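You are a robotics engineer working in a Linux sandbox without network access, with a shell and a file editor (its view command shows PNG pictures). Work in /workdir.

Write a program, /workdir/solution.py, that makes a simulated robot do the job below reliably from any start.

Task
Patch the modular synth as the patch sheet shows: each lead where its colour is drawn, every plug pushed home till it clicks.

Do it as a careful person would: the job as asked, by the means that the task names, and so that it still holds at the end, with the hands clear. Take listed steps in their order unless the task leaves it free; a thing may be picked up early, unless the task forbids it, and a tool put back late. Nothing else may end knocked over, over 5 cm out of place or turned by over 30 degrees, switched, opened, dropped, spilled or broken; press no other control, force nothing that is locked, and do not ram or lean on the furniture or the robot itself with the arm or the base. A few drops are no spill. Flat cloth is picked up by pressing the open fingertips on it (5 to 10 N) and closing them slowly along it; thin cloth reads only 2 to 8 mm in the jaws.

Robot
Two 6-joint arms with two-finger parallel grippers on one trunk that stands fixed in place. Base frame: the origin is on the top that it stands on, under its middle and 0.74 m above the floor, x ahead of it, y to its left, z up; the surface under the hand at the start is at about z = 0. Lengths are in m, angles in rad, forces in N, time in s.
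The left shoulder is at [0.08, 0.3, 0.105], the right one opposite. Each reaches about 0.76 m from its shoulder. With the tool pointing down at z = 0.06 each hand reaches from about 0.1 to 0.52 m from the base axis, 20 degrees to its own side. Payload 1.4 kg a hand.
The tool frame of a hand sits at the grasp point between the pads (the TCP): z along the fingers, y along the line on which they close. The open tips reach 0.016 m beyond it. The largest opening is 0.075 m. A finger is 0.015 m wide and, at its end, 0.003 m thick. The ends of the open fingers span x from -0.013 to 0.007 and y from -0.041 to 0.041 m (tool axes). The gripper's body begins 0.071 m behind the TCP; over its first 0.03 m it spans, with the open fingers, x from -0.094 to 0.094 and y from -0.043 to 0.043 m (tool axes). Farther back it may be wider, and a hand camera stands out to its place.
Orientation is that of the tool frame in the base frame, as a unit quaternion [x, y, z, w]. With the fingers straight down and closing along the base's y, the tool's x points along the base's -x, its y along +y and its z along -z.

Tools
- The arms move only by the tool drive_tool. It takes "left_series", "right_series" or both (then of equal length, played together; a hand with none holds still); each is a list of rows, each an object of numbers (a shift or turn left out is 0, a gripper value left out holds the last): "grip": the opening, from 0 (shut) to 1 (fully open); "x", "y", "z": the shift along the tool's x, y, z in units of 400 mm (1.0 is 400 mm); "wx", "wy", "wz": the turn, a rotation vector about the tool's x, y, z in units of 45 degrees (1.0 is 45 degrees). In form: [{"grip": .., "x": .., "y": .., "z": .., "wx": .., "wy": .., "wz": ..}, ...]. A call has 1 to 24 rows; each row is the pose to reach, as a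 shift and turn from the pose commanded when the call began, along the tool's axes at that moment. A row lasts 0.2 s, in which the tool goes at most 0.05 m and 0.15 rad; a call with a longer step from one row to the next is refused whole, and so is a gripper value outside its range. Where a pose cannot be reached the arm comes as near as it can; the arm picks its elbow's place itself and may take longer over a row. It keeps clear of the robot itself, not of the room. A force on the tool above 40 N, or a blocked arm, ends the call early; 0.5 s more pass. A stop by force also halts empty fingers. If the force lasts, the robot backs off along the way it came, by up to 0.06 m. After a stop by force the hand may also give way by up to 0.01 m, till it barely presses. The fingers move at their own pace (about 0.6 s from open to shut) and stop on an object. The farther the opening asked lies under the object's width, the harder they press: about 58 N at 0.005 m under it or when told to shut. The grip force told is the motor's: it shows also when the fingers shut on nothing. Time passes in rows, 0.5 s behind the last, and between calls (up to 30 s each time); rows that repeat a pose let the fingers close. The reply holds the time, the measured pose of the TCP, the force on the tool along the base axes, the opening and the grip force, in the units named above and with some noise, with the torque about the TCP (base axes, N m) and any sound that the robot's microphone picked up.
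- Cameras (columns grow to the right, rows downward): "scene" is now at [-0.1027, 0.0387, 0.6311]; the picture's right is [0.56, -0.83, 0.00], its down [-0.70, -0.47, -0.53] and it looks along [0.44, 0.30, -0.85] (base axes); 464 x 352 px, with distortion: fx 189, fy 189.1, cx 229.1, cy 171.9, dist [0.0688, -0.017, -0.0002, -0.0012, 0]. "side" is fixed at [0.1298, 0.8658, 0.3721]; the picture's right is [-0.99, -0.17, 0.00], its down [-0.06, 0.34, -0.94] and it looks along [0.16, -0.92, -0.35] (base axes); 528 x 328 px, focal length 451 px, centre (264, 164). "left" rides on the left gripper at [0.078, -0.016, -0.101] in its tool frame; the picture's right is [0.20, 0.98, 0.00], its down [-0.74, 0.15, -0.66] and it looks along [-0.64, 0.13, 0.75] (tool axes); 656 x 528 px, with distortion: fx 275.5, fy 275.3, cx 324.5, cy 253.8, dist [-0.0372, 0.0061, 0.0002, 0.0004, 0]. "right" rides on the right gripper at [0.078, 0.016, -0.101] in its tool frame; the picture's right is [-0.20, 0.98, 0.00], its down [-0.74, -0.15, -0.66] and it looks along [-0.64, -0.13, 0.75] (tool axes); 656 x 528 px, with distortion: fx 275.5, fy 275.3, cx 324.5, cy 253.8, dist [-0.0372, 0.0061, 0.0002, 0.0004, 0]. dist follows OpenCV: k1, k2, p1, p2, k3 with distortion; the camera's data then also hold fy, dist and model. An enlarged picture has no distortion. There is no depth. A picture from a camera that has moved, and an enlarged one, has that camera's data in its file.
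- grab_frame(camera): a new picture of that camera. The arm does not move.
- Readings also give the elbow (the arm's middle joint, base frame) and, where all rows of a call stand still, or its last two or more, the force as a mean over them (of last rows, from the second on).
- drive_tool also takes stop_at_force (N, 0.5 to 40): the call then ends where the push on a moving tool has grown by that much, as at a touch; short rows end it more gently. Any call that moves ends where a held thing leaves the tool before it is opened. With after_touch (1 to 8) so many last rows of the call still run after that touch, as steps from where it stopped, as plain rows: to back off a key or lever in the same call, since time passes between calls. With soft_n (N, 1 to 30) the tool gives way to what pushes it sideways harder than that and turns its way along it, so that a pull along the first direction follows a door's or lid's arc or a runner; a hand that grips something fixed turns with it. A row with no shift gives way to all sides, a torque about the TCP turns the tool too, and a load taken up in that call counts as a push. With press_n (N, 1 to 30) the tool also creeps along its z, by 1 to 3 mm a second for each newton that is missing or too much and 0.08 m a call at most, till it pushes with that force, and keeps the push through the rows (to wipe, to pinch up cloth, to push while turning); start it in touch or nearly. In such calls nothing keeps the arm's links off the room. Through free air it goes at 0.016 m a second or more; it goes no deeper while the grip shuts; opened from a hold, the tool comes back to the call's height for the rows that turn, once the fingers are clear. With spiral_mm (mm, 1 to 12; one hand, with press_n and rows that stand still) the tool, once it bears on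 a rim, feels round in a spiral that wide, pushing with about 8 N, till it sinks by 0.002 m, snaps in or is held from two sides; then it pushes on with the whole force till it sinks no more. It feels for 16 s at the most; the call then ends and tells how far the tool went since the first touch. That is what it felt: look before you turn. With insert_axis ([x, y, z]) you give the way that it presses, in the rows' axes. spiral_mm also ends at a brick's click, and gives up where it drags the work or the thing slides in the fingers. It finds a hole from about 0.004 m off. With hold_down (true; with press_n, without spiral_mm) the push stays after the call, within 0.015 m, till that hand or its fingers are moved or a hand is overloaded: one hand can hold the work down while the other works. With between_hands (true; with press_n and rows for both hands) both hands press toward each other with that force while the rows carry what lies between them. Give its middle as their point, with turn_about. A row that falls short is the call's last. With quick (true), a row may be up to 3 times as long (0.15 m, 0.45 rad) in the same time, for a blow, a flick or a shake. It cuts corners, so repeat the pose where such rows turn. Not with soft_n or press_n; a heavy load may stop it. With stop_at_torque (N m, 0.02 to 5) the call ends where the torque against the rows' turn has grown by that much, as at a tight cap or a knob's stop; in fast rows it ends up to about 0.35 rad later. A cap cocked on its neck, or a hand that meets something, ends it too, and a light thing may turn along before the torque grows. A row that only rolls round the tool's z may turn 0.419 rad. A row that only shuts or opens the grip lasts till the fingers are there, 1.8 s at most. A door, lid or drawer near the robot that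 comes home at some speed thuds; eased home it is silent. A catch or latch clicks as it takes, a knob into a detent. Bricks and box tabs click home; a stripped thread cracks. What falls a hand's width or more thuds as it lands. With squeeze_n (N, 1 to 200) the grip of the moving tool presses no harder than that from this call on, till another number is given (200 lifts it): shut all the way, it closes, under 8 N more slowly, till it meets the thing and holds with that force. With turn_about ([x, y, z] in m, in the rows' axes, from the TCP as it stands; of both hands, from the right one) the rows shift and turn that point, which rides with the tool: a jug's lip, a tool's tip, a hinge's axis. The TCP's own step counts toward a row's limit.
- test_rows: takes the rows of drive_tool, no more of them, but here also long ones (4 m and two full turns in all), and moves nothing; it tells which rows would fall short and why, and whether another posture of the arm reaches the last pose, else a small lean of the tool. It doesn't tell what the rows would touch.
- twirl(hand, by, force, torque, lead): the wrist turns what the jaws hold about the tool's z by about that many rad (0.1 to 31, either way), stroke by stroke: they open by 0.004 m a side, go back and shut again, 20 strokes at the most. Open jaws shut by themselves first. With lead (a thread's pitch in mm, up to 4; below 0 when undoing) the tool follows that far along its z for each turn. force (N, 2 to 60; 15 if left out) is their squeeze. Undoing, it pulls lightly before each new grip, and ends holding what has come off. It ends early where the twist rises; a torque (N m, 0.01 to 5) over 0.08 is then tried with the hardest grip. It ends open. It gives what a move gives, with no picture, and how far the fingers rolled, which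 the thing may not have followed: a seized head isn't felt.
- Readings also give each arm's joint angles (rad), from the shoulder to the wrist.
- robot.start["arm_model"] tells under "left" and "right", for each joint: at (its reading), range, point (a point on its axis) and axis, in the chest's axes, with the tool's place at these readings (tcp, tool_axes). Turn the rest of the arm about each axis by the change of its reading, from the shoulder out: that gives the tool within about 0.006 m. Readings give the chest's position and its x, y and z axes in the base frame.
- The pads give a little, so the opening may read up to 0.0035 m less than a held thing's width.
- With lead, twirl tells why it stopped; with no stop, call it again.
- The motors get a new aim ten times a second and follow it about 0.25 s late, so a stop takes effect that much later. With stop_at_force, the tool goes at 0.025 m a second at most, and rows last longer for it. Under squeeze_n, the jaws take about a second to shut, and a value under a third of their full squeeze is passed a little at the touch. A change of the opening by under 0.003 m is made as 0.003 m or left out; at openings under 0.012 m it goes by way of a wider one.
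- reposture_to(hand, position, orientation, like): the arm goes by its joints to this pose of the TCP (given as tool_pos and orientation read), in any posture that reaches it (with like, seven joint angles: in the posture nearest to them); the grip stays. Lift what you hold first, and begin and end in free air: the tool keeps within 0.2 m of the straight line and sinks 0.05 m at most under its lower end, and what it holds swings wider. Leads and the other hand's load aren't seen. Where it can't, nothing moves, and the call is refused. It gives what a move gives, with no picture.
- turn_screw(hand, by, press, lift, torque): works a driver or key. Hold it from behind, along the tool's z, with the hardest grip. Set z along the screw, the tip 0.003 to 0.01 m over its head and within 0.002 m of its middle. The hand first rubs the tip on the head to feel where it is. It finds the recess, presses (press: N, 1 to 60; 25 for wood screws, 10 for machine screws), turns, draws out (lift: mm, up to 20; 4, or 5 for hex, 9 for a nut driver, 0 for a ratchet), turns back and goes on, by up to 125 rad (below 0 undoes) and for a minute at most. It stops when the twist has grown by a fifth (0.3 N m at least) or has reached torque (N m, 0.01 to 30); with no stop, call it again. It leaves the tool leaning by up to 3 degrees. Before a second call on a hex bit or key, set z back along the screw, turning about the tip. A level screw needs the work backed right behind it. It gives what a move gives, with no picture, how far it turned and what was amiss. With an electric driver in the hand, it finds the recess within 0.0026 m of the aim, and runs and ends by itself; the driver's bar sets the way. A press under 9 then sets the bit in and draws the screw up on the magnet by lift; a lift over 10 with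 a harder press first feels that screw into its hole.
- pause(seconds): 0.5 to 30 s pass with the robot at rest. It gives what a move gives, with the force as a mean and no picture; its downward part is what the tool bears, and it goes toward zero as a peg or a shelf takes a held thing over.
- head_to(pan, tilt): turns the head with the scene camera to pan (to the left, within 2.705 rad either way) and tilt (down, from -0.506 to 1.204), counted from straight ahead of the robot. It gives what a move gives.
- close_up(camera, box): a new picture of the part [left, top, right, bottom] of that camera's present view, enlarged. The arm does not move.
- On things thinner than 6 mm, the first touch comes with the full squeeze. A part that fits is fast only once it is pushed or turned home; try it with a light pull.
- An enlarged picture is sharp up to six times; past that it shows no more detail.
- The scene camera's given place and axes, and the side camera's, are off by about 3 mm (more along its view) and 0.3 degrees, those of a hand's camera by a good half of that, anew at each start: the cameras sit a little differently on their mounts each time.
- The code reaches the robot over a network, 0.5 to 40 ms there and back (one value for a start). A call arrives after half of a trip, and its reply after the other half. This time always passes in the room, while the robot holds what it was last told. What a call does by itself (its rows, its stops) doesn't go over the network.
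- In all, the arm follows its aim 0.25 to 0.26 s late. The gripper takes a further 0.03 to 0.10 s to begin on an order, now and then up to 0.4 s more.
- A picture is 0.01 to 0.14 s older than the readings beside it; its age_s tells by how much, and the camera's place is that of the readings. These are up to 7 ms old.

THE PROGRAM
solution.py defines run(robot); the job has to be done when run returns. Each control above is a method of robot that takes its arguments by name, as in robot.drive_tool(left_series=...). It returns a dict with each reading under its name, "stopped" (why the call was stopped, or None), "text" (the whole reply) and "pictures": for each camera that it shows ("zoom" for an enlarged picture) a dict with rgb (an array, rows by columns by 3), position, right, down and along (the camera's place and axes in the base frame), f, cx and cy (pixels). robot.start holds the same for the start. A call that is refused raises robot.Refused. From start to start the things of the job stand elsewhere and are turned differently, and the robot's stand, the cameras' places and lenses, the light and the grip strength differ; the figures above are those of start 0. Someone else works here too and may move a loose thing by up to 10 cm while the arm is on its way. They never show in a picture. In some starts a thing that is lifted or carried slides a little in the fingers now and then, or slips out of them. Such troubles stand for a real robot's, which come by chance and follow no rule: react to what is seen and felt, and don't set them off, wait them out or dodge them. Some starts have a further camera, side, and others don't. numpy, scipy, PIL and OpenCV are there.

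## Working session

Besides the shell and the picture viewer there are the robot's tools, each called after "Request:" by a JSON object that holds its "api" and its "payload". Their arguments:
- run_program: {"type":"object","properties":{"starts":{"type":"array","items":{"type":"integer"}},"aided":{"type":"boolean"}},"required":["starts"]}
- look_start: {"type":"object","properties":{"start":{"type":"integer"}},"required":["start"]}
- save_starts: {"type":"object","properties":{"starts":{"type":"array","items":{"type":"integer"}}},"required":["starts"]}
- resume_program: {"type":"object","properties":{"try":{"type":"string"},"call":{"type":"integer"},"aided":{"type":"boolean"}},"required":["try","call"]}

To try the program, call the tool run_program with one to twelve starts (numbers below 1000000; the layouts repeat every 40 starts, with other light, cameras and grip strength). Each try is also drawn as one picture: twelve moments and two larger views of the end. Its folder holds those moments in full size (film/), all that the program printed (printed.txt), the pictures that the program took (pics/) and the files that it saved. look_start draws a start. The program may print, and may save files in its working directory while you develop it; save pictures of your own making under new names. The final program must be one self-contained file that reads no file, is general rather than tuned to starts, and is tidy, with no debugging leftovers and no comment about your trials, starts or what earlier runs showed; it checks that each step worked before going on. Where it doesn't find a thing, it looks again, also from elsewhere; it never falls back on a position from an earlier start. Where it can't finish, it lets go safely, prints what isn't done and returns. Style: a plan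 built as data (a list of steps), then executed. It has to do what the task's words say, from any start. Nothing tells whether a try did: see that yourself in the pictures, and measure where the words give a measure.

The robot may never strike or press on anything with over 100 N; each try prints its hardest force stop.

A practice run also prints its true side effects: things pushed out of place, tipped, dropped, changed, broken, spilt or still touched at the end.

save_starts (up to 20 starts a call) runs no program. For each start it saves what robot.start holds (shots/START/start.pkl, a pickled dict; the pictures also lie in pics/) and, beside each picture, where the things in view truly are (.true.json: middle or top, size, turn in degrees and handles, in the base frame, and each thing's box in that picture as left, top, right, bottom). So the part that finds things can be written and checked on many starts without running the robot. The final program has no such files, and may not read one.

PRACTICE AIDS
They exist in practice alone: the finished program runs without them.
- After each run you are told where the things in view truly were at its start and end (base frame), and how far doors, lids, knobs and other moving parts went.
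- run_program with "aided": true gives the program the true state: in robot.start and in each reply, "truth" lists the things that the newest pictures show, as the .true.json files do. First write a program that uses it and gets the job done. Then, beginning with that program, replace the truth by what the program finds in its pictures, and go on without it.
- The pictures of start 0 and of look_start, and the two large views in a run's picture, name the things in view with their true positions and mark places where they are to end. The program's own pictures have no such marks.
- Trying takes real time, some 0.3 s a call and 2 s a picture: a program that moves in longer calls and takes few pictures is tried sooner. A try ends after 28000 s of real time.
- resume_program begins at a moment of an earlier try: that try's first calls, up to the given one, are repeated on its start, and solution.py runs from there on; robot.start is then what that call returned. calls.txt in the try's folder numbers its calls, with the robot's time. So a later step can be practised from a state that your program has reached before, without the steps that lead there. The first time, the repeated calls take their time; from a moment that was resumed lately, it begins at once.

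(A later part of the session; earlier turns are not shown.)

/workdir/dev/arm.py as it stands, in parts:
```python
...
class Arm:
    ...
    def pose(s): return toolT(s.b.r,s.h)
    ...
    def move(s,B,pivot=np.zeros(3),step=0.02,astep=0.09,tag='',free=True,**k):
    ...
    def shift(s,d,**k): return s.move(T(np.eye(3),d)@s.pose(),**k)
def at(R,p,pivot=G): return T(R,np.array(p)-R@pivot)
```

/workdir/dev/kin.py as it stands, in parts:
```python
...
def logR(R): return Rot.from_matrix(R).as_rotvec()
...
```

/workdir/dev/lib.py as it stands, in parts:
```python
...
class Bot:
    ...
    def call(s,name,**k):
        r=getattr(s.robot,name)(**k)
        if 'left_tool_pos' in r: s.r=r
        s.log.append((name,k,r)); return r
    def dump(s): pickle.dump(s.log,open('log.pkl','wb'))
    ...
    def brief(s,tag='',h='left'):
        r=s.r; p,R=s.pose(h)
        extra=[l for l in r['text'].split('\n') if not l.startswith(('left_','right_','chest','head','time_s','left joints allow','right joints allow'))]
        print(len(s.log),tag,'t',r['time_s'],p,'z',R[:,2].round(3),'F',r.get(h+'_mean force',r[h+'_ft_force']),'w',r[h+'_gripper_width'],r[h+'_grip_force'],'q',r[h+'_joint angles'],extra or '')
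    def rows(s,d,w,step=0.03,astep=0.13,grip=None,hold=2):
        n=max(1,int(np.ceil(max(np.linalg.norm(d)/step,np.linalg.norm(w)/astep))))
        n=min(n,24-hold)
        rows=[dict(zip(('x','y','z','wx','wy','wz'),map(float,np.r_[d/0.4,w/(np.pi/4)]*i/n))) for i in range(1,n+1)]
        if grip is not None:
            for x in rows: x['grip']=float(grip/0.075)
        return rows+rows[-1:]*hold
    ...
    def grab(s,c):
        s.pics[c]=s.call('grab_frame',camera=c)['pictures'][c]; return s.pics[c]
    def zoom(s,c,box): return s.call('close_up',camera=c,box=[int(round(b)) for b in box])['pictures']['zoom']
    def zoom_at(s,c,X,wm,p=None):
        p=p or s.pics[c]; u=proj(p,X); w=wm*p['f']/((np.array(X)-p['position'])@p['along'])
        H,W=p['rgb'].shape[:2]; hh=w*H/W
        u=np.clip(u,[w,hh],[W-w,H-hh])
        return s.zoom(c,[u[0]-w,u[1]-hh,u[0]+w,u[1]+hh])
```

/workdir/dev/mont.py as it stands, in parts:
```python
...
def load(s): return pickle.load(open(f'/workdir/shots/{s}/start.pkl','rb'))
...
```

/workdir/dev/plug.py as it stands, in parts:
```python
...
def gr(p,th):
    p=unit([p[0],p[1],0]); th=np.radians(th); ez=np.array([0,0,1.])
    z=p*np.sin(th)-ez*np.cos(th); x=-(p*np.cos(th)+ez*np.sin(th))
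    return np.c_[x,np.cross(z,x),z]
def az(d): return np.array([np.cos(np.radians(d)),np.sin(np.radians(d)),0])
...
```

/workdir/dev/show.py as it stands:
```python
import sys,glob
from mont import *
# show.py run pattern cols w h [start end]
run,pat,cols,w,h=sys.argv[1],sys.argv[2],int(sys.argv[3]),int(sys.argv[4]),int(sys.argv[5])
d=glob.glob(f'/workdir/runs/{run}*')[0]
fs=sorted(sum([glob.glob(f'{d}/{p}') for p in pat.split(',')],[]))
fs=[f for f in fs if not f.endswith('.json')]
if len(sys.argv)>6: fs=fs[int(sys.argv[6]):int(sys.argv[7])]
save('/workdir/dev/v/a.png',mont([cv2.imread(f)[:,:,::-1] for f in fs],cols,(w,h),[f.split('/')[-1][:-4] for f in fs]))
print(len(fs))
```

```bash
cd /workdir; cat runs/011_start0/printed.txt | cut -c1-250 | head -12; cd dev; python3 show.py 011 'pics/*zoom*' 4 440 350
```

```text
   err [-1.1  0.2 -7.9] [11.  9. -3.] u [ -0. -13. -19.  20.   0.  -0.] 2  t 26.4 [0.3176 0.2326 0.0657] z [ 0.211  0.673 -0.709] F [0.9, 0.2, -2.1] w 0.0104 23.5 q [0.777, 0.361, 0.0, 2.0, 1.206, 2.25, -0.969] 
   err [-0.4  0.2  4.4] [ 2. -5. -3.] u [-11.  23.  14. -38. -19. -10.] 3  t 27.3 [0.3172 0.2329 0.0516] z [ 0.221  0.661 -0.717] F [0.9, 0.4, 1.0] w 0.0104 23.3 q [0.777, 0.374, 0.0, 2.037, 1.134, 2.248, -0.965] 
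   err [0.3 0.1 3.7] [ -9. -13.  -3.] u [ -8.  30.   8. -24. -18. -12.] 4  t 28.6 [0.3179 0.2328 0.0479] z [ 0.226  0.654 -0.722] F [0.0, -0.21, 0.89] w 0.0104 23.8 q [0.775, 0.375, 0.0, 2.047, 1.108, 2.248, -0.967] 
   err [ 1.2 -0.9  3.5] [-11. -18.  -2.] u [ -9.  28.  -3. -22. -19.  -5.] 5  t 29.9 [0.3188 0.2318 0.0447] z [ 0.229  0.653 -0.722] F [-0.38, 0.61, 0.67] w 0.0104 23.2 q [0.775, 0.384, 0.0, 2.047, 1.096, 2.246, -0.965] 
   err [0.  0.4 3.8] [ -5. -12.  -0.] u [ -8.  27.   9. -28. -18. -15.] 6  t 31.2 [0.3176 0.2331 0.042 ] z [ 0.223  0.657 -0.72 ] F [-0.17, -0.78, 2.1] w 0.0104 23.6 q [0.775, 0.389, 0.0, 2.058, 1.089, 2.248, -0.965] 
   err [0.1 0.5 6.7] [ -5. -12.  -0.] u [ -8.  34.  13. -39. -18. -15.] 7  t 32.5 [0.3177 0.2332 0.0419] z [ 0.223  0.657 -0.72 ] F [-0.35, -1.12, 4.15] w 0.0104 23.8 q [0.775, 0.389, 0.0, 2.058, 1.087, 2.248, -0.965] 
   err [0.2 0.7 9.5] [ -2. -16.  -5.] u [ -9.  43.  12. -44. -24. -14.] 8  t 33.8 [0.3178 0.2334 0.0417] z [ 0.23   0.658 -0.717] F [-0.8, -1.65, 5.41] w 0.0104 23.7 q [0.777, 0.391, 0.0, 2.061, 1.084, 2.253, -0.965] 
held: fit 0.62 [np.float64(0.54), np.float64(0.62), np.float64(0.35)] alpha -33.4 yaw 2.8 shoulder [-9.8  1.8 35.7] tip [-17.5   2.5  47.4]
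   err [-0.1  2.9  5.8] [ 35. -23. -10.] u [-19.  -5.   6. -37. -54. -25.] 11  t 37.8 [0.3181 0.2376 0.0402] z [ 0.179  0.504 -0.845] F [1.38, -1.83, 1.31] w 0.0104 23.4 q [0.696, 0.243, 0.0, 2.119, 0.997, 2.096, -1.136] 
held: fit 0.62 [np.float64(0.61), np.float64(0.62), np.float64(0.3)] alpha -33.4 yaw 2.9 shoulder [-9.2  2.  35.7] tip [-16.9   2.7  47.4]
   err [-0.  -1.6  1.2] [  3. -16.  -7.] u [-20.  -4.   5. -17. -25. -18.] 14  t 42.0 [0.319  0.2356 0.0373] z [ 0.097  0.248 -0.964] F [1.65, -2.0, 0.19] w 0.0104 23.7 q [0.565, 0.106, 0.0, 2.147, 0.942, 1.834, -1.316] 
held: fit 0.6 [np.float64(0.6), np.float64(0.56), np.float64(0.43)] alpha -51.5 yaw 0.0 shoulder [-12.3  -0.5  25.3] tip [-23.3  -0.5  34. ]
12
```

View /workdir/dev/v/a.png

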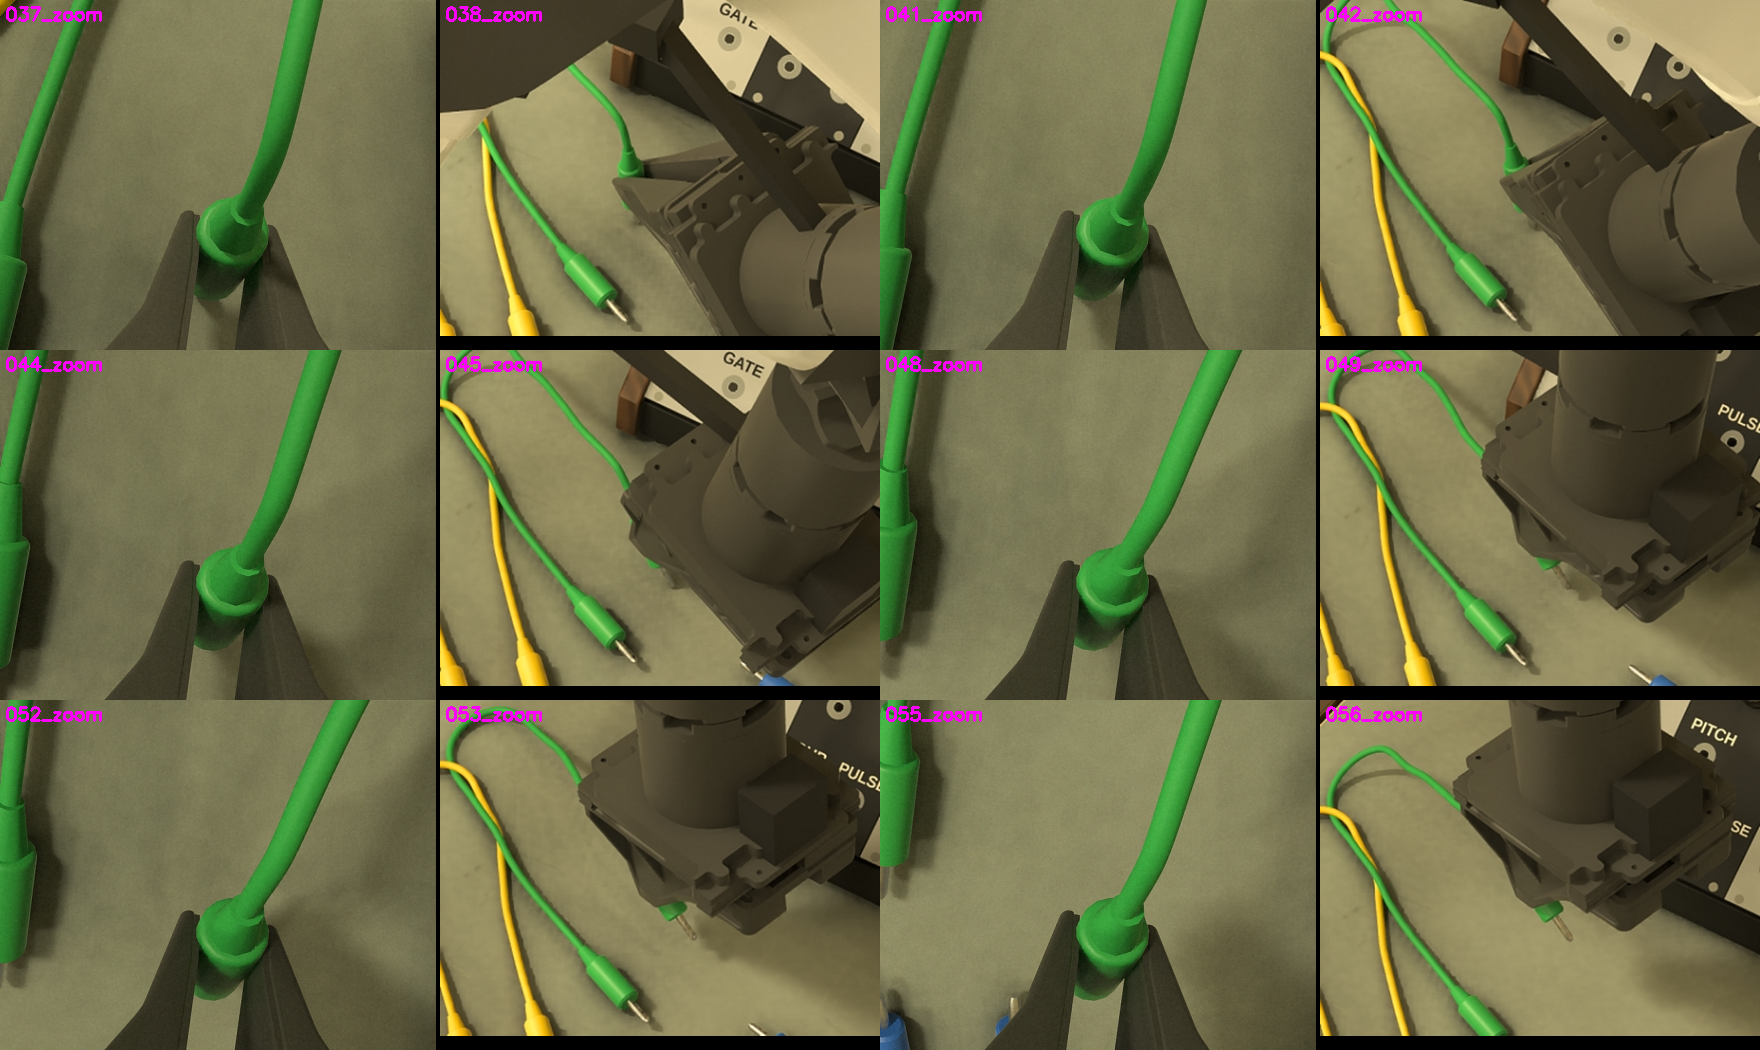

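```bash
cd /workdir; sed -n 20,34p runs/011_start0/calls.txt; cat > solution.py <<'EOF'
import sys; sys.path.insert(0,'/workdir/dev')
from arm import *
from mont import load
def run(robot):
    b=Bot(robot); st=load(0); a=Arm(b,st)
    def look(side=True):
        z=b.zoom('left',[250,135,400,256])
        if side: b.zoom_at('scene',b.pose()[0]+[0,0,0.0],0.1,b.pics['scene'])
    b.grab('scene'); p=az(-108)
    b.call('drive_tool',left_series=[dict(grip=0.)]*4,squeeze_n=3); b.brief('light')
    b.call('pause',seconds=1); b.brief('light')
    R=b.pose()[1]
    b.call('drive_tool',left_series=[dict(grip=0.)]*6,press_n=8,insert_axis=list(R.T@[0,0,-1])); b.brief('press')
    look()
    for k in range(4):
        R=b.pose()[1]
        sg=np.sign(logR(gr(p,0)@gr(p,-44).T)@R[:,1])
        b.call('drive_tool',left_series=b.rows(np.zeros(3),np.array([0,sg*np.radians(13),0]),astep=0.03),turn_about=list(G),press_n=8,insert_axis=list(R.T@[0,0,-1])); b.brief('vault')
        look()
    b.shift([0,0,0.03]); look()
    b.dump()
EOF
```

```text
20 24.1 s drive_tool
21 25.2 s drive_tool
22 25.2 s grab_frame
23 26.4 s drive_tool
24 27.3 s drive_tool
25 28.6 s drive_tool
26 29.9 s drive_tool
27 31.2 s drive_tool
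28 32.5 s drive_tool
29 33.8 s drive_tool
30 33.8 s close_up
31 35.3 s close_up
32 37.8 s drive_tool
33 37.8 s close_up
34 39.3 s close_up
```

Request:
{"api": "resume_program", "payload": {"try": "runs/011_start0", "call": 29}}

```text
start 0: the program ran to its end; ended at 50 s after 21 calls; force stops 0; side effects: modular green lead b is still touched; picture: runs/012_start0/film.png
truly, at the start (base frame, m): yellow synth lead middle [0.24, 0.356, 0.004]; yellow patch plug middle [0.201, 0.257, 0.006], turned -11.0 degrees; yellow patch plug middle [0.237, 0.252, 0.006], turned -9.0 degrees; red synth lead middle [0.263, -0.039, 0.009]; red patch plug middle [0.219, 0.056, 0.006], turned -7.0 degrees; red patch plug middle [0.256, 0.067, 0.006], turned -173.0 degrees; blue synth lead middle [0.252, 0.047, 0.003]; blue patch plug middle [0.249, 0.153, 0.006], turned 6.0 degrees; blue patch plug middle [0.287, 0.147, 0.006], turned 69.0 degrees; green synth lead middle [0.288, 0.379, 0.003]; green patch plug middle [0.287, 0.274, 0.006], turned -172.0 degrees; green patch plug middle [0.325, 0.279, 0.006], turned 15.0 degrees; sequencer knob middle [0.446, 0.255, 0.103], turned to 141.3 degrees (shut 0.0, open 270.0); oscillator knob middle [0.448, 0.199, 0.103], turned to 0.0 degrees (shut 0.0, open 270.0); black piano key middle [0.448, -0.27, 0.014], turned -89.0 degrees; black piano key middle [0.443, -0.229, 0.014], turned -90.0 degrees
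truly, at the end (base frame, m): yellow synth lead middle [0.283, 0.335, 0.003]; yellow patch plug middle [0.203, 0.266, 0.006], turned -39.0 degrees; yellow patch plug middle [0.231, 0.244, 0.006], turned -41.0 degrees; red synth lead middle [0.263, -0.039, 0.009]; red patch plug middle [0.219, 0.056, 0.006], turned -7.0 degrees; red patch plug middle [0.256, 0.067, 0.006], turned -173.0 degrees; blue synth lead middle [0.252, 0.047, 0.003]; blue patch plug middle [0.249, 0.153, 0.006], turned 6.0 degrees; blue patch plug middle [0.287, 0.147, 0.006], turned 69.0 degrees; green synth lead middle [0.331, 0.337, 0.013]; green patch plug middle [0.281, 0.243, 0.006], turned 155.0 degrees; green patch plug middle [0.313, 0.241, 0.023], turned -127.0 degrees; black piano key middle [0.448, -0.27, 0.014], turned -89.0 degrees; black piano key middle [0.443, -0.229, 0.014], turned -90.0 degrees; sequencer knob middle [0.446, 0.255, 0.103], turned to 141.3 degrees (shut 0.0, open 270.0); white piano key middle [0.309, -0.264, 0.008], turned -91.0 degrees
truly, parts that move: sequencer knob turns from 0 (shut) to 270 (open) degrees: 141.3 at the start, 141.3 to 141.3 on the way, 141.3 at the end; oscillator knob turns from 0 (shut) to 270 (open) degrees: 0 at the start, 0 to 0 on the way, 0 at the end
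2 light t 35.1 [0.3176 0.2332 0.0416] z [ 0.23   0.66  -0.715] F [-0.53, -1.74, 5.1] w 0.0104 23.3 q [0.777, 0.391, 0.0, 2.061, 1.084, 2.253, -0.965] 
3 light t 36.6 [0.3176 0.2333 0.0416] z [ 0.232  0.659 -0.716] F [-0.39, -2.18, 5.55] w 0.0104 23.4 q [0.777, 0.391, 0.0, 2.061, 1.084, 2.255, -0.965] 
4 press t 38.3 [0.3181 0.2335 0.0413] z [ 0.236  0.667 -0.707] F [-1.96, -2.17, 7.78] w 0.0104 23.6 q [0.78, 0.398, 0.0, 2.063, 1.082, 2.265, -0.965] 
7 vault t 40.8 [0.3195 0.2408 0.039 ] z [ 0.206  0.564 -0.8  ] F [-1.03, -3.6, 9.4] w 0.0104 23.6 q [0.717, 0.283, 0.0, 2.124, 0.998, 2.166, -1.114] 
10 vault t 43.3 [0.3208 0.2489 0.0371] z [ 0.136  0.392 -0.91 ] F [-0.11, -1.56, 9.91] w 0.0104 23.1 q [0.6, 0.157, 0.0, 2.161, 0.942, 1.984, -1.267] 
13 vault t 45.9 [0.3219 0.256  0.0335] z [ 0.065  0.191 -0.979] F [0.87, 1.33, 9.61] w 0.0104 23.6 q [0.456, 0.073, 0.0, 2.176, 0.92, 1.772, -1.419] 
16 vault t 48.4 [0.323  0.2615 0.0281] z [-0.002 -0.021 -1.   ] F [-0.14, 3.62, 8.89] w 0.0104 23.6 q [0.298, 0.04, 0.0, 2.176, 0.922, 1.55, -1.567] 
19  t 49.7 [0.3158 0.247  0.037 ] z [-0.055 -0.114 -0.992] F [-0.03, -0.2, -1.57] w 0.0104 23.8 q [0.291, 0.03, 0.0, 2.136, 0.997, 1.445, -1.585]
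```

```bash
cd /workdir; cd dev; python3 show.py 012 'pics/*zoom*' 4 440 350
```

```text
12
```

View /workdir/dev/v/a.png

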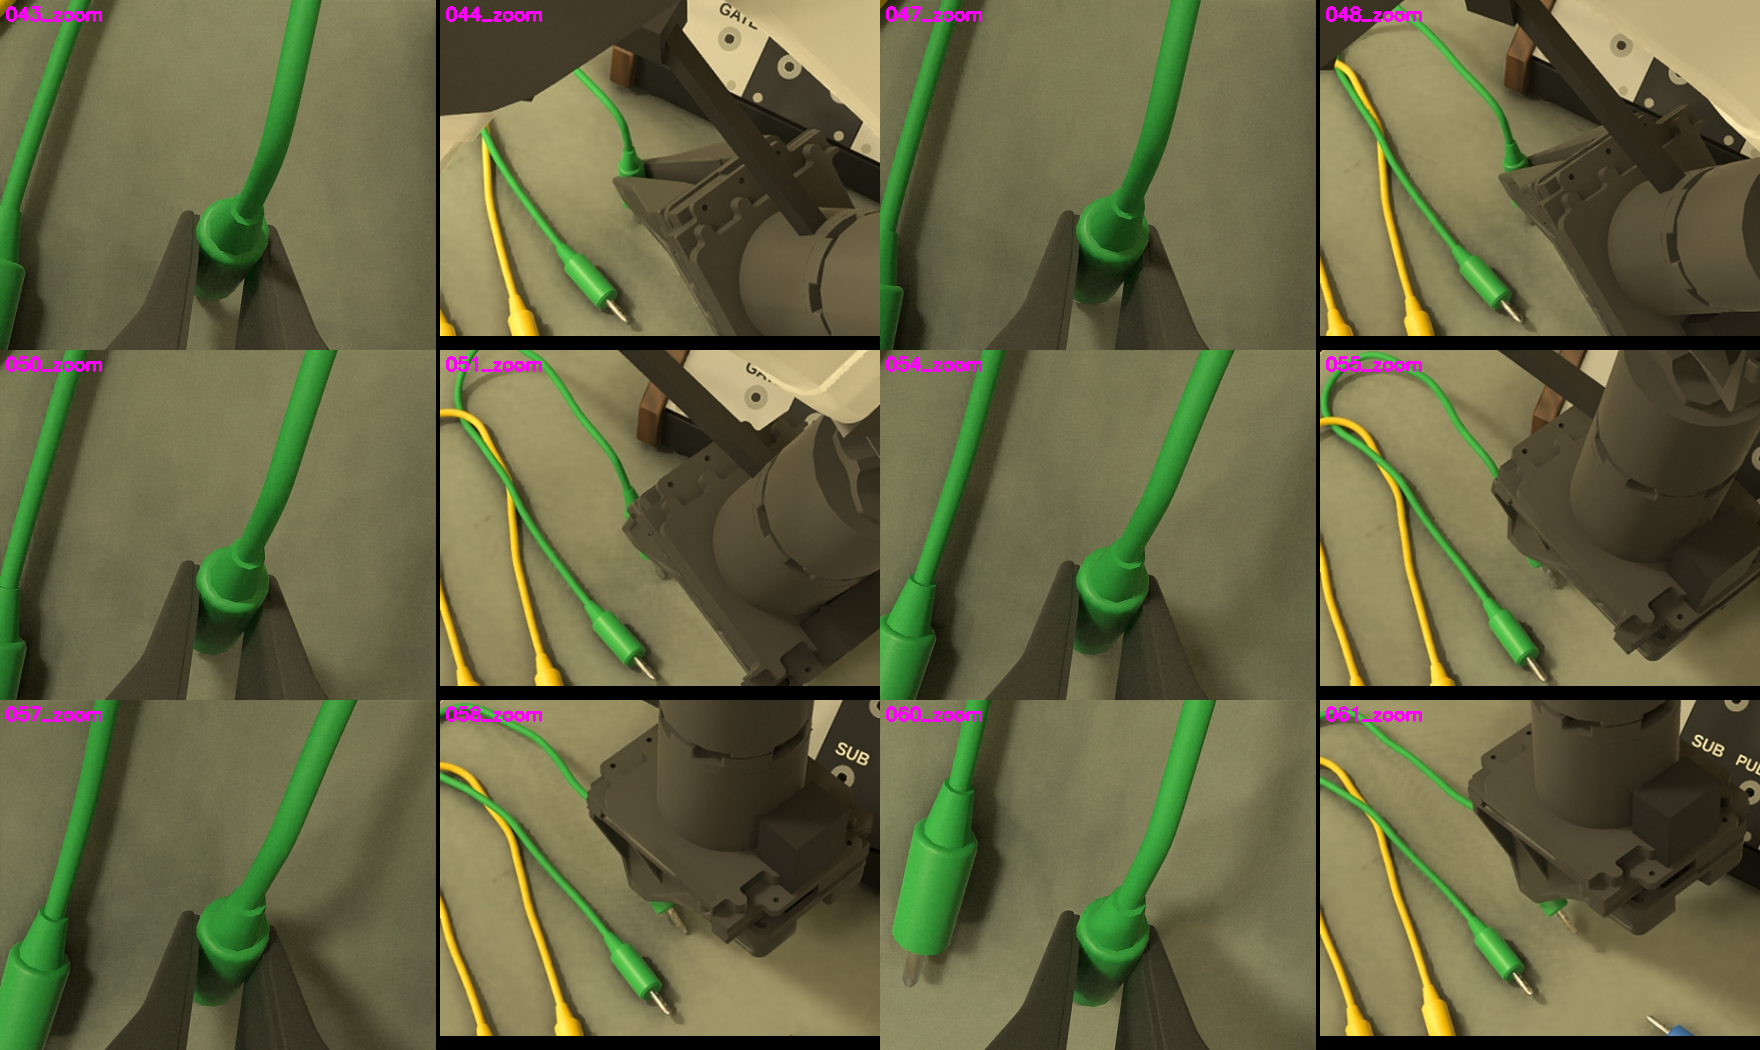

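```bash
cd /workdir; cat > solution.py <<'EOF'
import sys; sys.path.insert(0,'/workdir/dev')
from arm import *
from mont import load
def run(robot):
    b=Bot(robot); st=load(0); a=Arm(b,st)
    def grip(w,n=1,**k):
        b.call('drive_tool',left_series=[dict(grip=w/0.075)]*n,**k); b.brief(f'grip {w} {k}')
    for s in (1,2,3,5,7,10):
        grip(0,8,squeeze_n=s); grip(0,6); grip(0.02,3)
    grip(0,10,squeeze_n=2); grip(0,4,squeeze_n=6); grip(0,4,squeeze_n=12); grip(0,4,squeeze_n=200)
    for w in (0.008,0.0095,0.0105,0.011,0.0115,0.012,0.0125): grip(w,5); grip(0,5)
    for w in (0.012,0.0115,0.011,0.0105,0.010): grip(0.02,3); grip(w,6)
    b.dump()
EOF
```

```text
(no output)
```

Request:
{"api": "resume_program", "payload": {"try": "runs/007_start0", "call": 9}}

```text
start 0: the program ran to its end; ended at 96 s after 46 calls; force stops 0; side effects: modular green lead b is still touched; picture: runs/013_start0/film.png
truly, at the start (base frame, m): yellow synth lead middle [0.24, 0.356, 0.004]; yellow patch plug middle [0.201, 0.257, 0.006], turned -11.0 degrees; yellow patch plug middle [0.237, 0.252, 0.006], turned -9.0 degrees; red synth lead middle [0.263, -0.039, 0.009]; red patch plug middle [0.219, 0.056, 0.006], turned -7.0 degrees; red patch plug middle [0.256, 0.067, 0.006], turned -173.0 degrees; blue synth lead middle [0.252, 0.047, 0.003]; blue patch plug middle [0.249, 0.153, 0.006], turned 6.0 degrees; blue patch plug middle [0.287, 0.147, 0.006], turned 69.0 degrees; green synth lead middle [0.288, 0.379, 0.003]; green patch plug middle [0.287, 0.274, 0.006], turned -172.0 degrees; green patch plug middle [0.325, 0.279, 0.006], turned 15.0 degrees; sequencer knob middle [0.446, 0.255, 0.103], turned to 141.3 degrees (shut 0.0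, open 270.0); oscillator knob middle [0.448, 0.199, 0.103], turned to 0.0 degrees (shut 0.0, open 270.0); black piano key middle [0.448, -0.27, 0.014], turned -89.0 degrees; black piano key middle [0.443, -0.229, 0.014], turned -90.0 degrees
truly, at the end (base frame, m): yellow synth lead middle [0.24, 0.356, 0.004]; yellow patch plug middle [0.2, 0.258, 0.006], turned -10.0 degrees; yellow patch plug middle [0.237, 0.252, 0.006], turned -8.0 degrees; red synth lead middle [0.263, -0.039, 0.009]; red patch plug middle [0.219, 0.056, 0.006], turned -7.0 degrees; red patch plug middle [0.256, 0.067, 0.006], turned -173.0 degrees; blue synth lead middle [0.252, 0.047, 0.003]; blue patch plug middle [0.249, 0.153, 0.006], turned 6.0 degrees; blue patch plug middle [0.287, 0.147, 0.006], turned 69.0 degrees; green synth lead middle [0.287, 0.379, 0.003]; green patch plug middle [0.287, 0.274, 0.006], turned -168.0 degrees; green patch plug middle [0.32, 0.278, 0.006], turned 16.0 degrees; black piano key middle [0.448, -0.27, 0.014], turned -89.0 degrees; black piano key middle [0.443, -0.229, 0.014], turned -90.0 degrees; white piano key middle [0.309, -0.264, 0.008], turned -91.0 degrees; sequencer knob middle [0.446, 0.255, 0.103], turned to 141.3 degrees (shut 0.0, open 270.0)
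truly, parts that move: sequencer knob turns from 0 (shut) to 270 (open) degrees: 141.3 at the start, 141.3 to 141.3 on the way, 141.3 at the end; oscillator knob turns from 0 (shut) to 270 (open) degrees: 0 at the start, 0 to 0 on the way, 0 at the end
 -1.623] 
32 grip 0 {} t 74.1 [0.3194 0.288  0.0141] z [ 0.086 -0.611 -0.787] F [0.05, 0.19, 0.3] w 0.0098 57.9 q [-0.218, 0.084, 0.0, 2.232, 0.887, 0.908, -1.623] 
33 grip 0.012 {} t 75.6 [0.3194 0.288  0.0141] z [ 0.086 -0.611 -0.787] F [-0.14, -0.17, 0.0] w 0.0118 0.1 q [-0.218, 0.084, 0.0, 2.232, 0.887, 0.908, -1.623] 
34 grip 0 {} t 77.3 [0.3194 0.288  0.0141] z [ 0.086 -0.611 -0.787] F [-0.24, 0.04, -0.26] w 0.0098 57.9 q [-0.218, 0.084, 0.0, 2.232, 0.887, 0.908, -1.623] 
35 grip 0.0125 {} t 79.0 [0.3194 0.288  0.0141] z [ 0.086 -0.611 -0.787] F [0.04, -0.26, 0.22] w 0.0128 0.1 q [-0.218, 0.084, 0.0, 2.232, 0.887, 0.908, -1.623] 
36 grip 0 {} t 80.7 [0.3194 0.288  0.0141] z [ 0.086 -0.611 -0.787] F [0.03, -0.19, 0.18] w 0.0098 57.0 q [-0.218, 0.084, 0.0, 2.232, 0.887, 0.908, -1.623] 
37 grip 0.02 {} t 82.0 [0.3194 0.288  0.0141] z [ 0.086 -0.611 -0.787] F [-0.03, 0.22, 0.1] w 0.0198 0.2 q [-0.218, 0.084, 0.0, 2.232, 0.887, 0.908, -1.623] 
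38 grip 0.012 {} t 83.7 [0.3194 0.288  0.0141] z [ 0.086 -0.611 -0.787] F [0.15, 0.14, 0.09] w 0.0118 0.0 q [-0.218, 0.084, 0.0, 2.232, 0.887, 0.908, -1.623] 
39 grip 0.02 {} t 84.8 [0.3194 0.288  0.0141] z [ 0.086 -0.611 -0.787] F [-0.14, 0.08, -0.13] w 0.0198 0.2 q [-0.218, 0.084, 0.0, 2.232, 0.887, 0.908, -1.623] 
40 grip 0.0115 {} t 86.7 [0.3194 0.288  0.0141] z [ 0.086 -0.611 -0.787] F [-0.11, 0.22, -0.26] w 0.0118 0.0 q [-0.218, 0.084, 0.0, 2.232, 0.887, 0.908, -1.623] 
41 grip 0.02 {} t 87.8 [0.3194 0.288  0.0141] z [ 0.086 -0.611 -0.787] F [0.19, 0.22, 0.03] w 0.0198 0.0 q [-0.218, 0.084, 0.0, 2.232, 0.887, 0.908, -1.623] 
42 grip 0.011 {} t 89.7 [0.3194 0.288  0.0141] z [ 0.086 -0.611 -0.787] F [0.03, -0.06, -0.02] w 0.0112 2.0 q [-0.218, 0.084, 0.0, 2.232, 0.887, 0.908, -1.623] 
43 grip 0.02 {} t 90.8 [0.3194 0.288  0.0141] z [ 0.086 -0.611 -0.787] F [0.05, -0.05, 0.22] w 0.0202 0.0 q [-0.218, 0.084, 0.0, 2.232, 0.887, 0.908, -1.623] 
44 grip 0.0105 {} t 92.5 [0.3194 0.288  0.0141] z [ 0.086 -0.611 -0.787] F [-0.11, 0.22, -0.04] w 0.011 4.5 q [-0.218, 0.084, 0.0, 2.232, 0.887, 0.908, -1.623] 
45 grip 0.02 {} t 94.0 [0.3194 0.288  0.0141] z [ 0.086 -0.611 -0.787] F [0.1, 0.0, -0.21] w 0.02 0.0 q [-0.218, 0.084, 0.0, 2.232, 0.887, 0.908, -1.623] 
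46 grip 0.01 {} t 95.9 [0.3194 0.288  0.0141] z [ 0.086 -0.611 -0.787] F [0.05, -0.16, -0.14] w 0.0111 5.7 q [-0.218, 0.084, 0.0, 2.232, 0.887, 0.908, -1.623] ['stopped in row 6 (left hand): the held thing left the tool; the commanded pose is now the measured one']
```

```bash
cd /workdir; sed -E 's/ z \[[^]]*\]//; s/ q \[[^]]*\]//' runs/013_start0/printed.txt | cut -c1-220
```

```text
1 grip 0 {'squeeze_n': 1} t 18.6 [0.3198 0.2873 0.0137] F [-2.09, 4.43, 11.37] w 0.0192 3.3 
2 grip 0 {} t 20.3 [0.3198 0.2873 0.0137] F [-2.02, 4.48, 11.75] w 0.0192 2.5 
3 grip 0.02 {} t 22.4 [0.3193 0.2878 0.0142] F [0.15, -0.09, 0.23] w 0.0202 0.0 
4 grip 0 {'squeeze_n': 2} t 25.1 [0.3194 0.288  0.0141] F [-0.08, 0.02, 0.21] w 0.011 4.7 
5 grip 0 {} t 26.8 [0.3194 0.288  0.0141] F [-0.04, -0.08, 0.03] w 0.011 4.3 
6 grip 0.02 {} t 28.1 [0.3194 0.288  0.0141] F [0.03, -0.18, 0.11] w 0.02 0.0 
7 grip 0 {'squeeze_n': 3} t 31.0 [0.3194 0.288  0.0141] F [0.03, 0.09, 0.06] w 0.0109 4.9 
8 grip 0 {} t 32.7 [0.3194 0.288  0.0141] F [0.13, -0.08, 0.16] w 0.0109 5.4 
9 grip 0.02 {} t 34.0 [0.3194 0.288  0.0141] F [0.07, 0.11, -0.24] w 0.0199 0.1 
10 grip 0 {'squeeze_n': 5} t 36.7 [0.3194 0.288  0.0141] F [-0.1, 0.0, 0.16] w 0.0108 6.0 
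11 grip 0 {} t 38.4 [0.3194 0.288  0.0141] F [-0.04, -0.01, -0.08] w 0.0108 5.9 
12 grip 0.02 {} t 39.7 [0.3194 0.288  0.0141] F [0.09, -0.14, -0.02] w 0.0198 0.1 
13 grip 0 {'squeeze_n': 7} t 42.4 [0.3194 0.288  0.0141] F [-0.17, 0.02, -0.02] w 0.0107 6.6 
14 grip 0 {} t 44.1 [0.3194 0.288  0.0141] F [-0.2, -0.32, 0.02] w 0.0107 6.4 
15 grip 0.02 {} t 45.4 [0.3194 0.288  0.0141] F [-0.06, -0.06, 0.11] w 0.0197 0.1 
16 grip 0 {'squeeze_n': 10} t 48.1 [0.3194 0.288  0.0141] F [-0.11, 0.04, -0.15] w 0.0107 7.7 
17 grip 0 {} t 49.8 [0.3194 0.288  0.0141] F [0.06, -0.14, -0.3] w 0.0107 7.4 
18 grip 0.02 {} t 51.1 [0.3194 0.288  0.0141] F [-0.17, 0.1, -0.29] w 0.0197 0.0 
19 grip 0 {'squeeze_n': 2} t 54.2 [0.3194 0.288  0.0141] F [-0.06, 0.06, 0.15] w 0.0106 6.2 
20 grip 0 {'squeeze_n': 6} t 55.5 [0.3194 0.288  0.0141] F [-0.07, 0.06, 0.16] w 0.0106 6.4 
21 grip 0 {'squeeze_n': 12} t 56.9 [0.3194 0.288  0.0141] F [0.22, -0.11, 0.09] w 0.0106 11.7 
22 grip 0 {'squeeze_n': 200} t 58.1 [0.3194 0.288  0.0141] F [0.2, 0.05, -0.08] w 0.0098 57.6 
23 grip 0.008 {} t 59.6 [0.3194 0.288  0.0141] F [0.11, -0.02, -0.01] w 0.0104 26.3 
24 grip 0 {} t 61.4 [0.3194 0.288  0.0141] F [0.28, -0.08, 0.05] w 0.0098 58.1 
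25 grip 0.0095 {} t 62.9 [0.3194 0.288  0.0141] F [0.03, 0.09, -0.17] w 0.0098 57.6 
26 grip 0 {} t 64.3 [0.3194 0.288  0.0141] F [-0.09, 0.05, 0.01] w 0.0098 57.7 
27 grip 0.0105 {} t 66.4 [0.3194 0.288  0.0141] F [-0.1, 0.13, -0.14] w 0.0106 24.6 
28 grip 0 {} t 67.9 [0.3194 0.288  0.0141] F [0.16, 0.07, -0.05] w 0.0099 50.9 
29 grip 0.011 {} t 69.4 [0.3194 0.288  0.0141] F [-0.15, 0.11, -0.27] w 0.0113 1.5 
30 grip 0 {} t 70.9 [0.3194 0.288  0.0141] F [0.04, -0.06, 0.11] w 0.0098 57.9 
31 grip 0.0115 {} t 72.4 [0.3194 0.288  0.0141] F [0.08, 0.11, -0.05] w 0.0118 0.1 
32 grip 0 {} t 74.1 [0.3194 0.288  0.0141] F [0.05, 0.19, 0.3] w 0.0098 57.9 
33 grip 0.012 {} t 75.6 [0.3194 0.288  0.0141] F [-0.14, -0.17, 0.0] w 0.0118 0.1 
34 grip 0 {} t 77.3 [0.3194 0.288  0.0141] F [-0.24, 0.04, -0.26] w 0.0098 57.9 
35 grip 0.0125 {} t 79.0 [0.3194 0.288  0.0141] F [0.04, -0.26, 0.22] w 0.0128 0.1 
36 grip 0 {} t 80.7 [0.3194 0.288  0.0141] F [0.03, -0.19, 0.18] w 0.0098 57.0 
37 grip 0.02 {} t 82.0 [0.3194 0.288  0.0141] F [-0.03, 0.22, 0.1] w 0.0198 0.2 
38 grip 0.012 {} t 83.7 [0.3194 0.288  0.0141] F [0.15, 0.14, 0.09] w 0.0118 0.0 
39 grip 0.02 {} t 84.8 [0.3194 0.288  0.0141] F [-0.14, 0.08, -0.13] w 0.0198 0.2 
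40 grip 0.0115 {} t 86.7 [0.3194 0.288  0.0141] F [-0.11, 0.22, -0.26] w 0.0118 0.0 
41 grip 0.02 {} t 87.8 [0.3194 0.288  0.0141] F [0.19, 0.22, 0.03] w 0.0198 0.0 
42 grip 0.011 {} t 89.7 [0.3194 0.288  0.0141] F [0.03, -0.06, -0.02] w 0.0112 2.0 
43 grip 0.02 {} t 90.8 [0.3194 0.288  0.0141] F [0.05, -0.05, 0.22] w 0.0202 0.0 
44 grip 0.0105 {} t 92.5 [0.3194 0.288  0.0141] F [-0.11, 0.22, -0.04] w 0.011 4.5 
45 grip 0.02 {} t 94.0 [0.3194 0.288  0.0141] F [0.1, 0.0, -0.21] w 0.02 0.0 
46 grip 0.01 {} t 95.9 [0.3194 0.288  0.0141] F [0.05, -0.16, -0.14] w 0.0111 5.7 ['stopped in row 6 (left hand): the held thing left the tool; the commanded pose is now the measured one']
```

```bash
cd /workdir; cat > solution.py <<'EOF'
import sys; sys.path.insert(0,'/workdir/dev')
from arm import *
from mont import load
def run(robot):
    b=Bot(robot); st=load(0); a=Arm(b,st)
    def look(side=True):
        z=b.zoom('left',[250,135,400,256])
        if side: b.zoom_at('scene',b.pose()[0]+[0,0,0.0],0.1,b.pics['scene'])
    b.grab('scene'); p=az(-108)
    a.shift([0,0,0.05]); look(False)
    g=np.array([0.32,0.24,0.06]); a.move(at(gr(p,0),g),pivot=G); a.move(at(gr(p,-44),g),pivot=G); look(False)
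    g[2]=0.042; a.move(at(gr(p,-44),g),pivot=G)
    for k in range(8):
        g[2]-=0.003
        a.move(at(gr(p,-44),g),hold=3)
        if b.r['left_mean force'][2]>3.2: break
    look()
    for th in (-30,-15,0,10):
        a.move(at(gr(p,th),g),pivot=G,astep=0.04,free=False,hold=3); look()
    a.shift([0,0,0.03]); look()
    b.dump()
EOF
```

```text
(no output)
```

Request:
{"api": "resume_program", "payload": {"try": "runs/013_start0", "call": 14}}

```text
start 0: the program ran to its end; ended at 53 s after 30 calls; force stops 0; side effects: modular green lead b is still touched; picture: runs/014_start0/film.png
truly, at the start (base frame, m): yellow synth lead middle [0.24, 0.356, 0.004]; yellow patch plug middle [0.201, 0.257, 0.006], turned -11.0 degrees; yellow patch plug middle [0.237, 0.252, 0.006], turned -9.0 degrees; red synth lead middle [0.263, -0.039, 0.009]; red patch plug middle [0.219, 0.056, 0.006], turned -7.0 degrees; red patch plug middle [0.256, 0.067, 0.006], turned -173.0 degrees; blue synth lead middle [0.252, 0.047, 0.003]; blue patch plug middle [0.249, 0.153, 0.006], turned 6.0 degrees; blue patch plug middle [0.287, 0.147, 0.006], turned 69.0 degrees; green synth lead middle [0.288, 0.379, 0.003]; green patch plug middle [0.287, 0.274, 0.006], turned -172.0 degrees; green patch plug middle [0.325, 0.279, 0.006], turned 15.0 degrees; sequencer knob middle [0.446, 0.255, 0.103], turned to 141.3 degrees (shut 0.0, open 270.0); oscillator knob middle [0.448, 0.199, 0.103], turned to 0.0 degrees (shut 0.0, open 270.0); black piano key middle [0.448, -0.27, 0.014], turned -89.0 degrees; black piano key middle [0.443, -0.229, 0.014], turned -90.0 degrees
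truly, at the end (base frame, m): yellow synth lead middle [0.288, 0.325, 0.003]; yellow patch plug middle [0.202, 0.265, 0.006], turned 135.0 degrees; yellow patch plug middle [0.226, 0.24, 0.006], turned 122.0 degrees; red synth lead middle [0.263, -0.039, 0.009]; red patch plug middle [0.219, 0.056, 0.006], turned -7.0 degrees; red patch plug middle [0.256, 0.067, 0.006], turned -173.0 degrees; blue synth lead middle [0.252, 0.047, 0.003]; blue patch plug middle [0.249, 0.153, 0.006], turned 6.0 degrees; blue patch plug middle [0.287, 0.147, 0.006], turned 69.0 degrees; green synth lead middle [0.34, 0.318, 0.024]; green patch plug middle [0.271, 0.231, 0.006], turned 156.0 degrees; green patch plug middle [0.317, 0.228, 0.053], turned -127.0 degrees; black piano key middle [0.448, -0.27, 0.014], turned -89.0 degrees; sequencer knob middle [0.446, 0.255, 0.103], turned to 141.3 degrees (shut 0.0, open 270.0); black piano key middle [0.443, -0.229, 0.014], turned -90.0 degrees; oscillator knob middle [0.448, 0.199, 0.103], turned to 0.0 degrees (shut 0.0, open 270.0)
truly, parts that move: sequencer knob turns from 0 (shut) to 270 (open) degrees: 141.3 at the start, 141.3 to 141.3 on the way, 141.3 at the end; oscillator knob turns from 0 (shut) to 270 (open) degrees: 0 at the start, 0 to 0 on the way, 0 at the end
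7  0.64  -0.734] F [-0.6, 0.2, 1.5] w 0.011 4.7 q [0.782, 0.36, 0.0, 2.032, 1.129, 2.232, -0.965] 
   err [ 1.1 -2.8  3.8] [-29. -20.  -4.] u [-11.  40.   9. -13.  20.  17.] 8  t 35.8 [0.3181 0.2279 0.05  ] z [ 0.232  0.639 -0.734] F [-0.11, -0.22, 1.21] w 0.011 4.4 q [0.782, 0.365, 0.0, 2.037, 1.112, 2.234, -0.965] 
   err [ 0.7 -2.   3.9] [-20.  -9.  -2.] u [-9. 32. 15.  4. 21. 18.] 9  t 37.1 [0.3177 0.2287 0.0471] z [ 0.222  0.646 -0.73 ] F [-0.52, 0.22, 0.66] w 0.011 4.5 q [0.782, 0.38, 0.0, 2.037, 1.112, 2.234, -0.965] 
   err [ 1.2 -2.9  3.9] [-22. -14.   1.] u [-10.  30.  18. -25.  21.  13.] 10  t 38.4 [0.3182 0.2278 0.0441] z [ 0.224  0.645 -0.731] F [-0.19, -0.37, 0.76] w 0.011 5.3 q [0.782, 0.387, 0.0, 2.039, 1.1, 2.234, -0.962] 
   err [ 0.3 -2.4  5.1] [-19. -15.  -4.] u [-13.  37.  12. -26.  17.  11.] 11  t 39.7 [0.3173 0.2283 0.0423] z [ 0.229  0.646 -0.729] F [0.09, -0.54, 1.73] w 0.011 4.6 q [0.784, 0.389, 0.0, 2.046, 1.093, 2.238, -0.96] 
   err [ 1.  -1.5  7.7] [ -9. -18.  -6.] u [-12.  37.  16. -37.   8.  12.] 12  t 41.0 [0.318  0.2292 0.0419] z [ 0.232  0.653 -0.721] F [-0.44, -0.33, 2.68] w 0.011 5.2 q [0.784, 0.394, 0.0, 2.047, 1.091, 2.246, -0.96] 
   err [ 0.8 -1.2 10.3] [-10. -16.  -7.] u [-12.  46.  17. -45. -19.   3.] 13  t 42.3 [0.3178 0.2295 0.0415] z [ 0.23   0.652 -0.723] F [0.03, -0.55, 4.15] w 0.011 5.1 q [0.784, 0.396, 0.0, 2.047, 1.091, 2.244, -0.962] 
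   err [ 2.  -0.5  6.2] [ 15. -12. -16.] u [-16.  -5.  20. -40. -35.  -8.] 16  t 44.9 [0.3196 0.2321 0.0396] z [ 0.173  0.486 -0.857] F [0.95, -1.55, 1.54] w 0.011 4.9 q [0.7, 0.248, 0.0, 2.101, 1.0, 2.075, -1.147] 
   err [ 1.  -5.4  0.8] [ -7.   3. -12.] u [-20. -19.  26. -31.  -7. -12.] 19  t 47.6 [0.3194 0.2298 0.0359] z [ 0.081  0.238 -0.968] F [1.47, -2.08, 0.44] w 0.011 4.4 q [0.572, 0.126, 0.0, 2.124, 0.955, 1.815, -1.316] 
   err [-0.1 -4.4 -0.3] [ -9.   9. -11.] u [-16. -21.  22.  14.  -3. -10.] 22  t 50.1 [0.3193 0.2337 0.0357] z [-0.009 -0.009 -1.   ] F [1.18, -1.61, -0.2] w 0.011 4.3 q [0.408, 0.054, 0.0, 2.133, 0.96, 1.559, -1.487] 
   err [-1.1 -4.4 -0.4] [-13.   6. -16.] u [-16. -15. -17.  17.  -0.  -5.] 25  t 52.3 [0.3189 0.2357 0.0358] z [-0.062 -0.177 -0.982] F [-0.01, -0.56, -1.76] w 0.011 4.6 q [0.288, 0.038, 0.0, 2.126, 0.986, 1.382, -1.613] 
   err [ 1.4 -0.9  1.3] [-5. -1. -4.] u [ -7. -16. -11.  16.   4.  -0.] 28  t 53.4 [0.3203 0.2348 0.0671] z [-0.062 -0.181 -0.982] F [0.9, -0.3, -1.1] w 0.011 4.9 q [0.288, 0.007, 0.0, 2.03, 1.112, 1.379, -1.616]
```

```bash
cd /workdir; sed -E 's/ q \[[^]]*\]//' runs/014_start0/printed.txt | cut -c1-220; cd dev; python3 show.py 014 'pics/*zoom*' 5 360 290
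```

```text
   err [  0.2  -1.  -15. ] [ 1. -7. -3.] u [  0. -13. -19.  20.   0.   0.] 2  t 28.1 [0.3196 0.287  0.0491] z [ 0.089 -0.611 -0.787] F [0.4, 0.1, -2.2] w 0.011 4.7 
   err [-0.4 -4.   2.9] [-24.  -8. -10.] u [  6.  26. -19.  21.  33.  20.] 4  t 30.9 [0.319  0.2341 0.0749] z [ 0.008 -0.024 -1.   ] F [-2.4, 1.1, -1.5] w 0.011 4.7 
   err [ 0.5 -4.4  2.4] [-25.  -5.  -9.] u [  1.  29. -14.  25.  27.  23.] 5  t 33.4 [0.3175 0.2263 0.0696] z [ 0.224  0.64  -0.735] F [-0.9, 3.3, 0.0] w 0.011 4.5 
   err [ 0.6 -2.1  3.9] [-27. -13.  -4.] u [ -9.  39.  10. -18.  22.  21.] 7  t 34.5 [0.3176 0.2286 0.0531] z [ 0.227  0.64  -0.734] F [-0.6, 0.2, 1.5] w 0.011 4.7 
   err [ 1.1 -2.8  3.8] [-29. -20.  -4.] u [-11.  40.   9. -13.  20.  17.] 8  t 35.8 [0.3181 0.2279 0.05  ] z [ 0.232  0.639 -0.734] F [-0.11, -0.22, 1.21] w 0.011 4.4 
   err [ 0.7 -2.   3.9] [-20.  -9.  -2.] u [-9. 32. 15.  4. 21. 18.] 9  t 37.1 [0.3177 0.2287 0.0471] z [ 0.222  0.646 -0.73 ] F [-0.52, 0.22, 0.66] w 0.011 4.5 
   err [ 1.2 -2.9  3.9] [-22. -14.   1.] u [-10.  30.  18. -25.  21.  13.] 10  t 38.4 [0.3182 0.2278 0.0441] z [ 0.224  0.645 -0.731] F [-0.19, -0.37, 0.76] w 0.011 5.3 
   err [ 0.3 -2.4  5.1] [-19. -15.  -4.] u [-13.  37.  12. -26.  17.  11.] 11  t 39.7 [0.3173 0.2283 0.0423] z [ 0.229  0.646 -0.729] F [0.09, -0.54, 1.73] w 0.011 4.6 
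   err [ 1.  -1.5  7.7] [ -9. -18.  -6.] u [-12.  37.  16. -37.   8.  12.] 12  t 41.0 [0.318  0.2292 0.0419] z [ 0.232  0.653 -0.721] F [-0.44, -0.33, 2.68] w 0.011 5.2 
   err [ 0.8 -1.2 10.3] [-10. -16.  -7.] u [-12.  46.  17. -45. -19.   3.] 13  t 42.3 [0.3178 0.2295 0.0415] z [ 0.23   0.652 -0.723] F [0.03, -0.55, 4.15] w 0.011 5.1 
   err [ 2.  -0.5  6.2] [ 15. -12. -16.] u [-16.  -5.  20. -40. -35.  -8.] 16  t 44.9 [0.3196 0.2321 0.0396] z [ 0.173  0.486 -0.857] F [0.95, -1.55, 1.54] w 0.011 4.9 
   err [ 1.  -5.4  0.8] [ -7.   3. -12.] u [-20. -19.  26. -31.  -7. -12.] 19  t 47.6 [0.3194 0.2298 0.0359] z [ 0.081  0.238 -0.968] F [1.47, -2.08, 0.44] w 0.011 4.4 
   err [-0.1 -4.4 -0.3] [ -9.   9. -11.] u [-16. -21.  22.  14.  -3. -10.] 22  t 50.1 [0.3193 0.2337 0.0357] z [-0.009 -0.009 -1.   ] F [1.18, -1.61, -0.2] w 0.011 4.3 
   err [-1.1 -4.4 -0.4] [-13.   6. -16.] u [-16. -15. -17.  17.  -0.  -5.] 25  t 52.3 [0.3189 0.2357 0.0358] z [-0.062 -0.177 -0.982] F [-0.01, -0.56, -1.76] w 0.011 4.6 
   err [ 1.4 -0.9  1.3] [-5. -1. -4.] u [ -7. -16. -11.  16.   4.  -0.] 28  t 53.4 [0.3203 0.2348 0.0671] z [-0.062 -0.181 -0.982] F [0.9, -0.3, -1.1] w 0.011 4.9 
14
```

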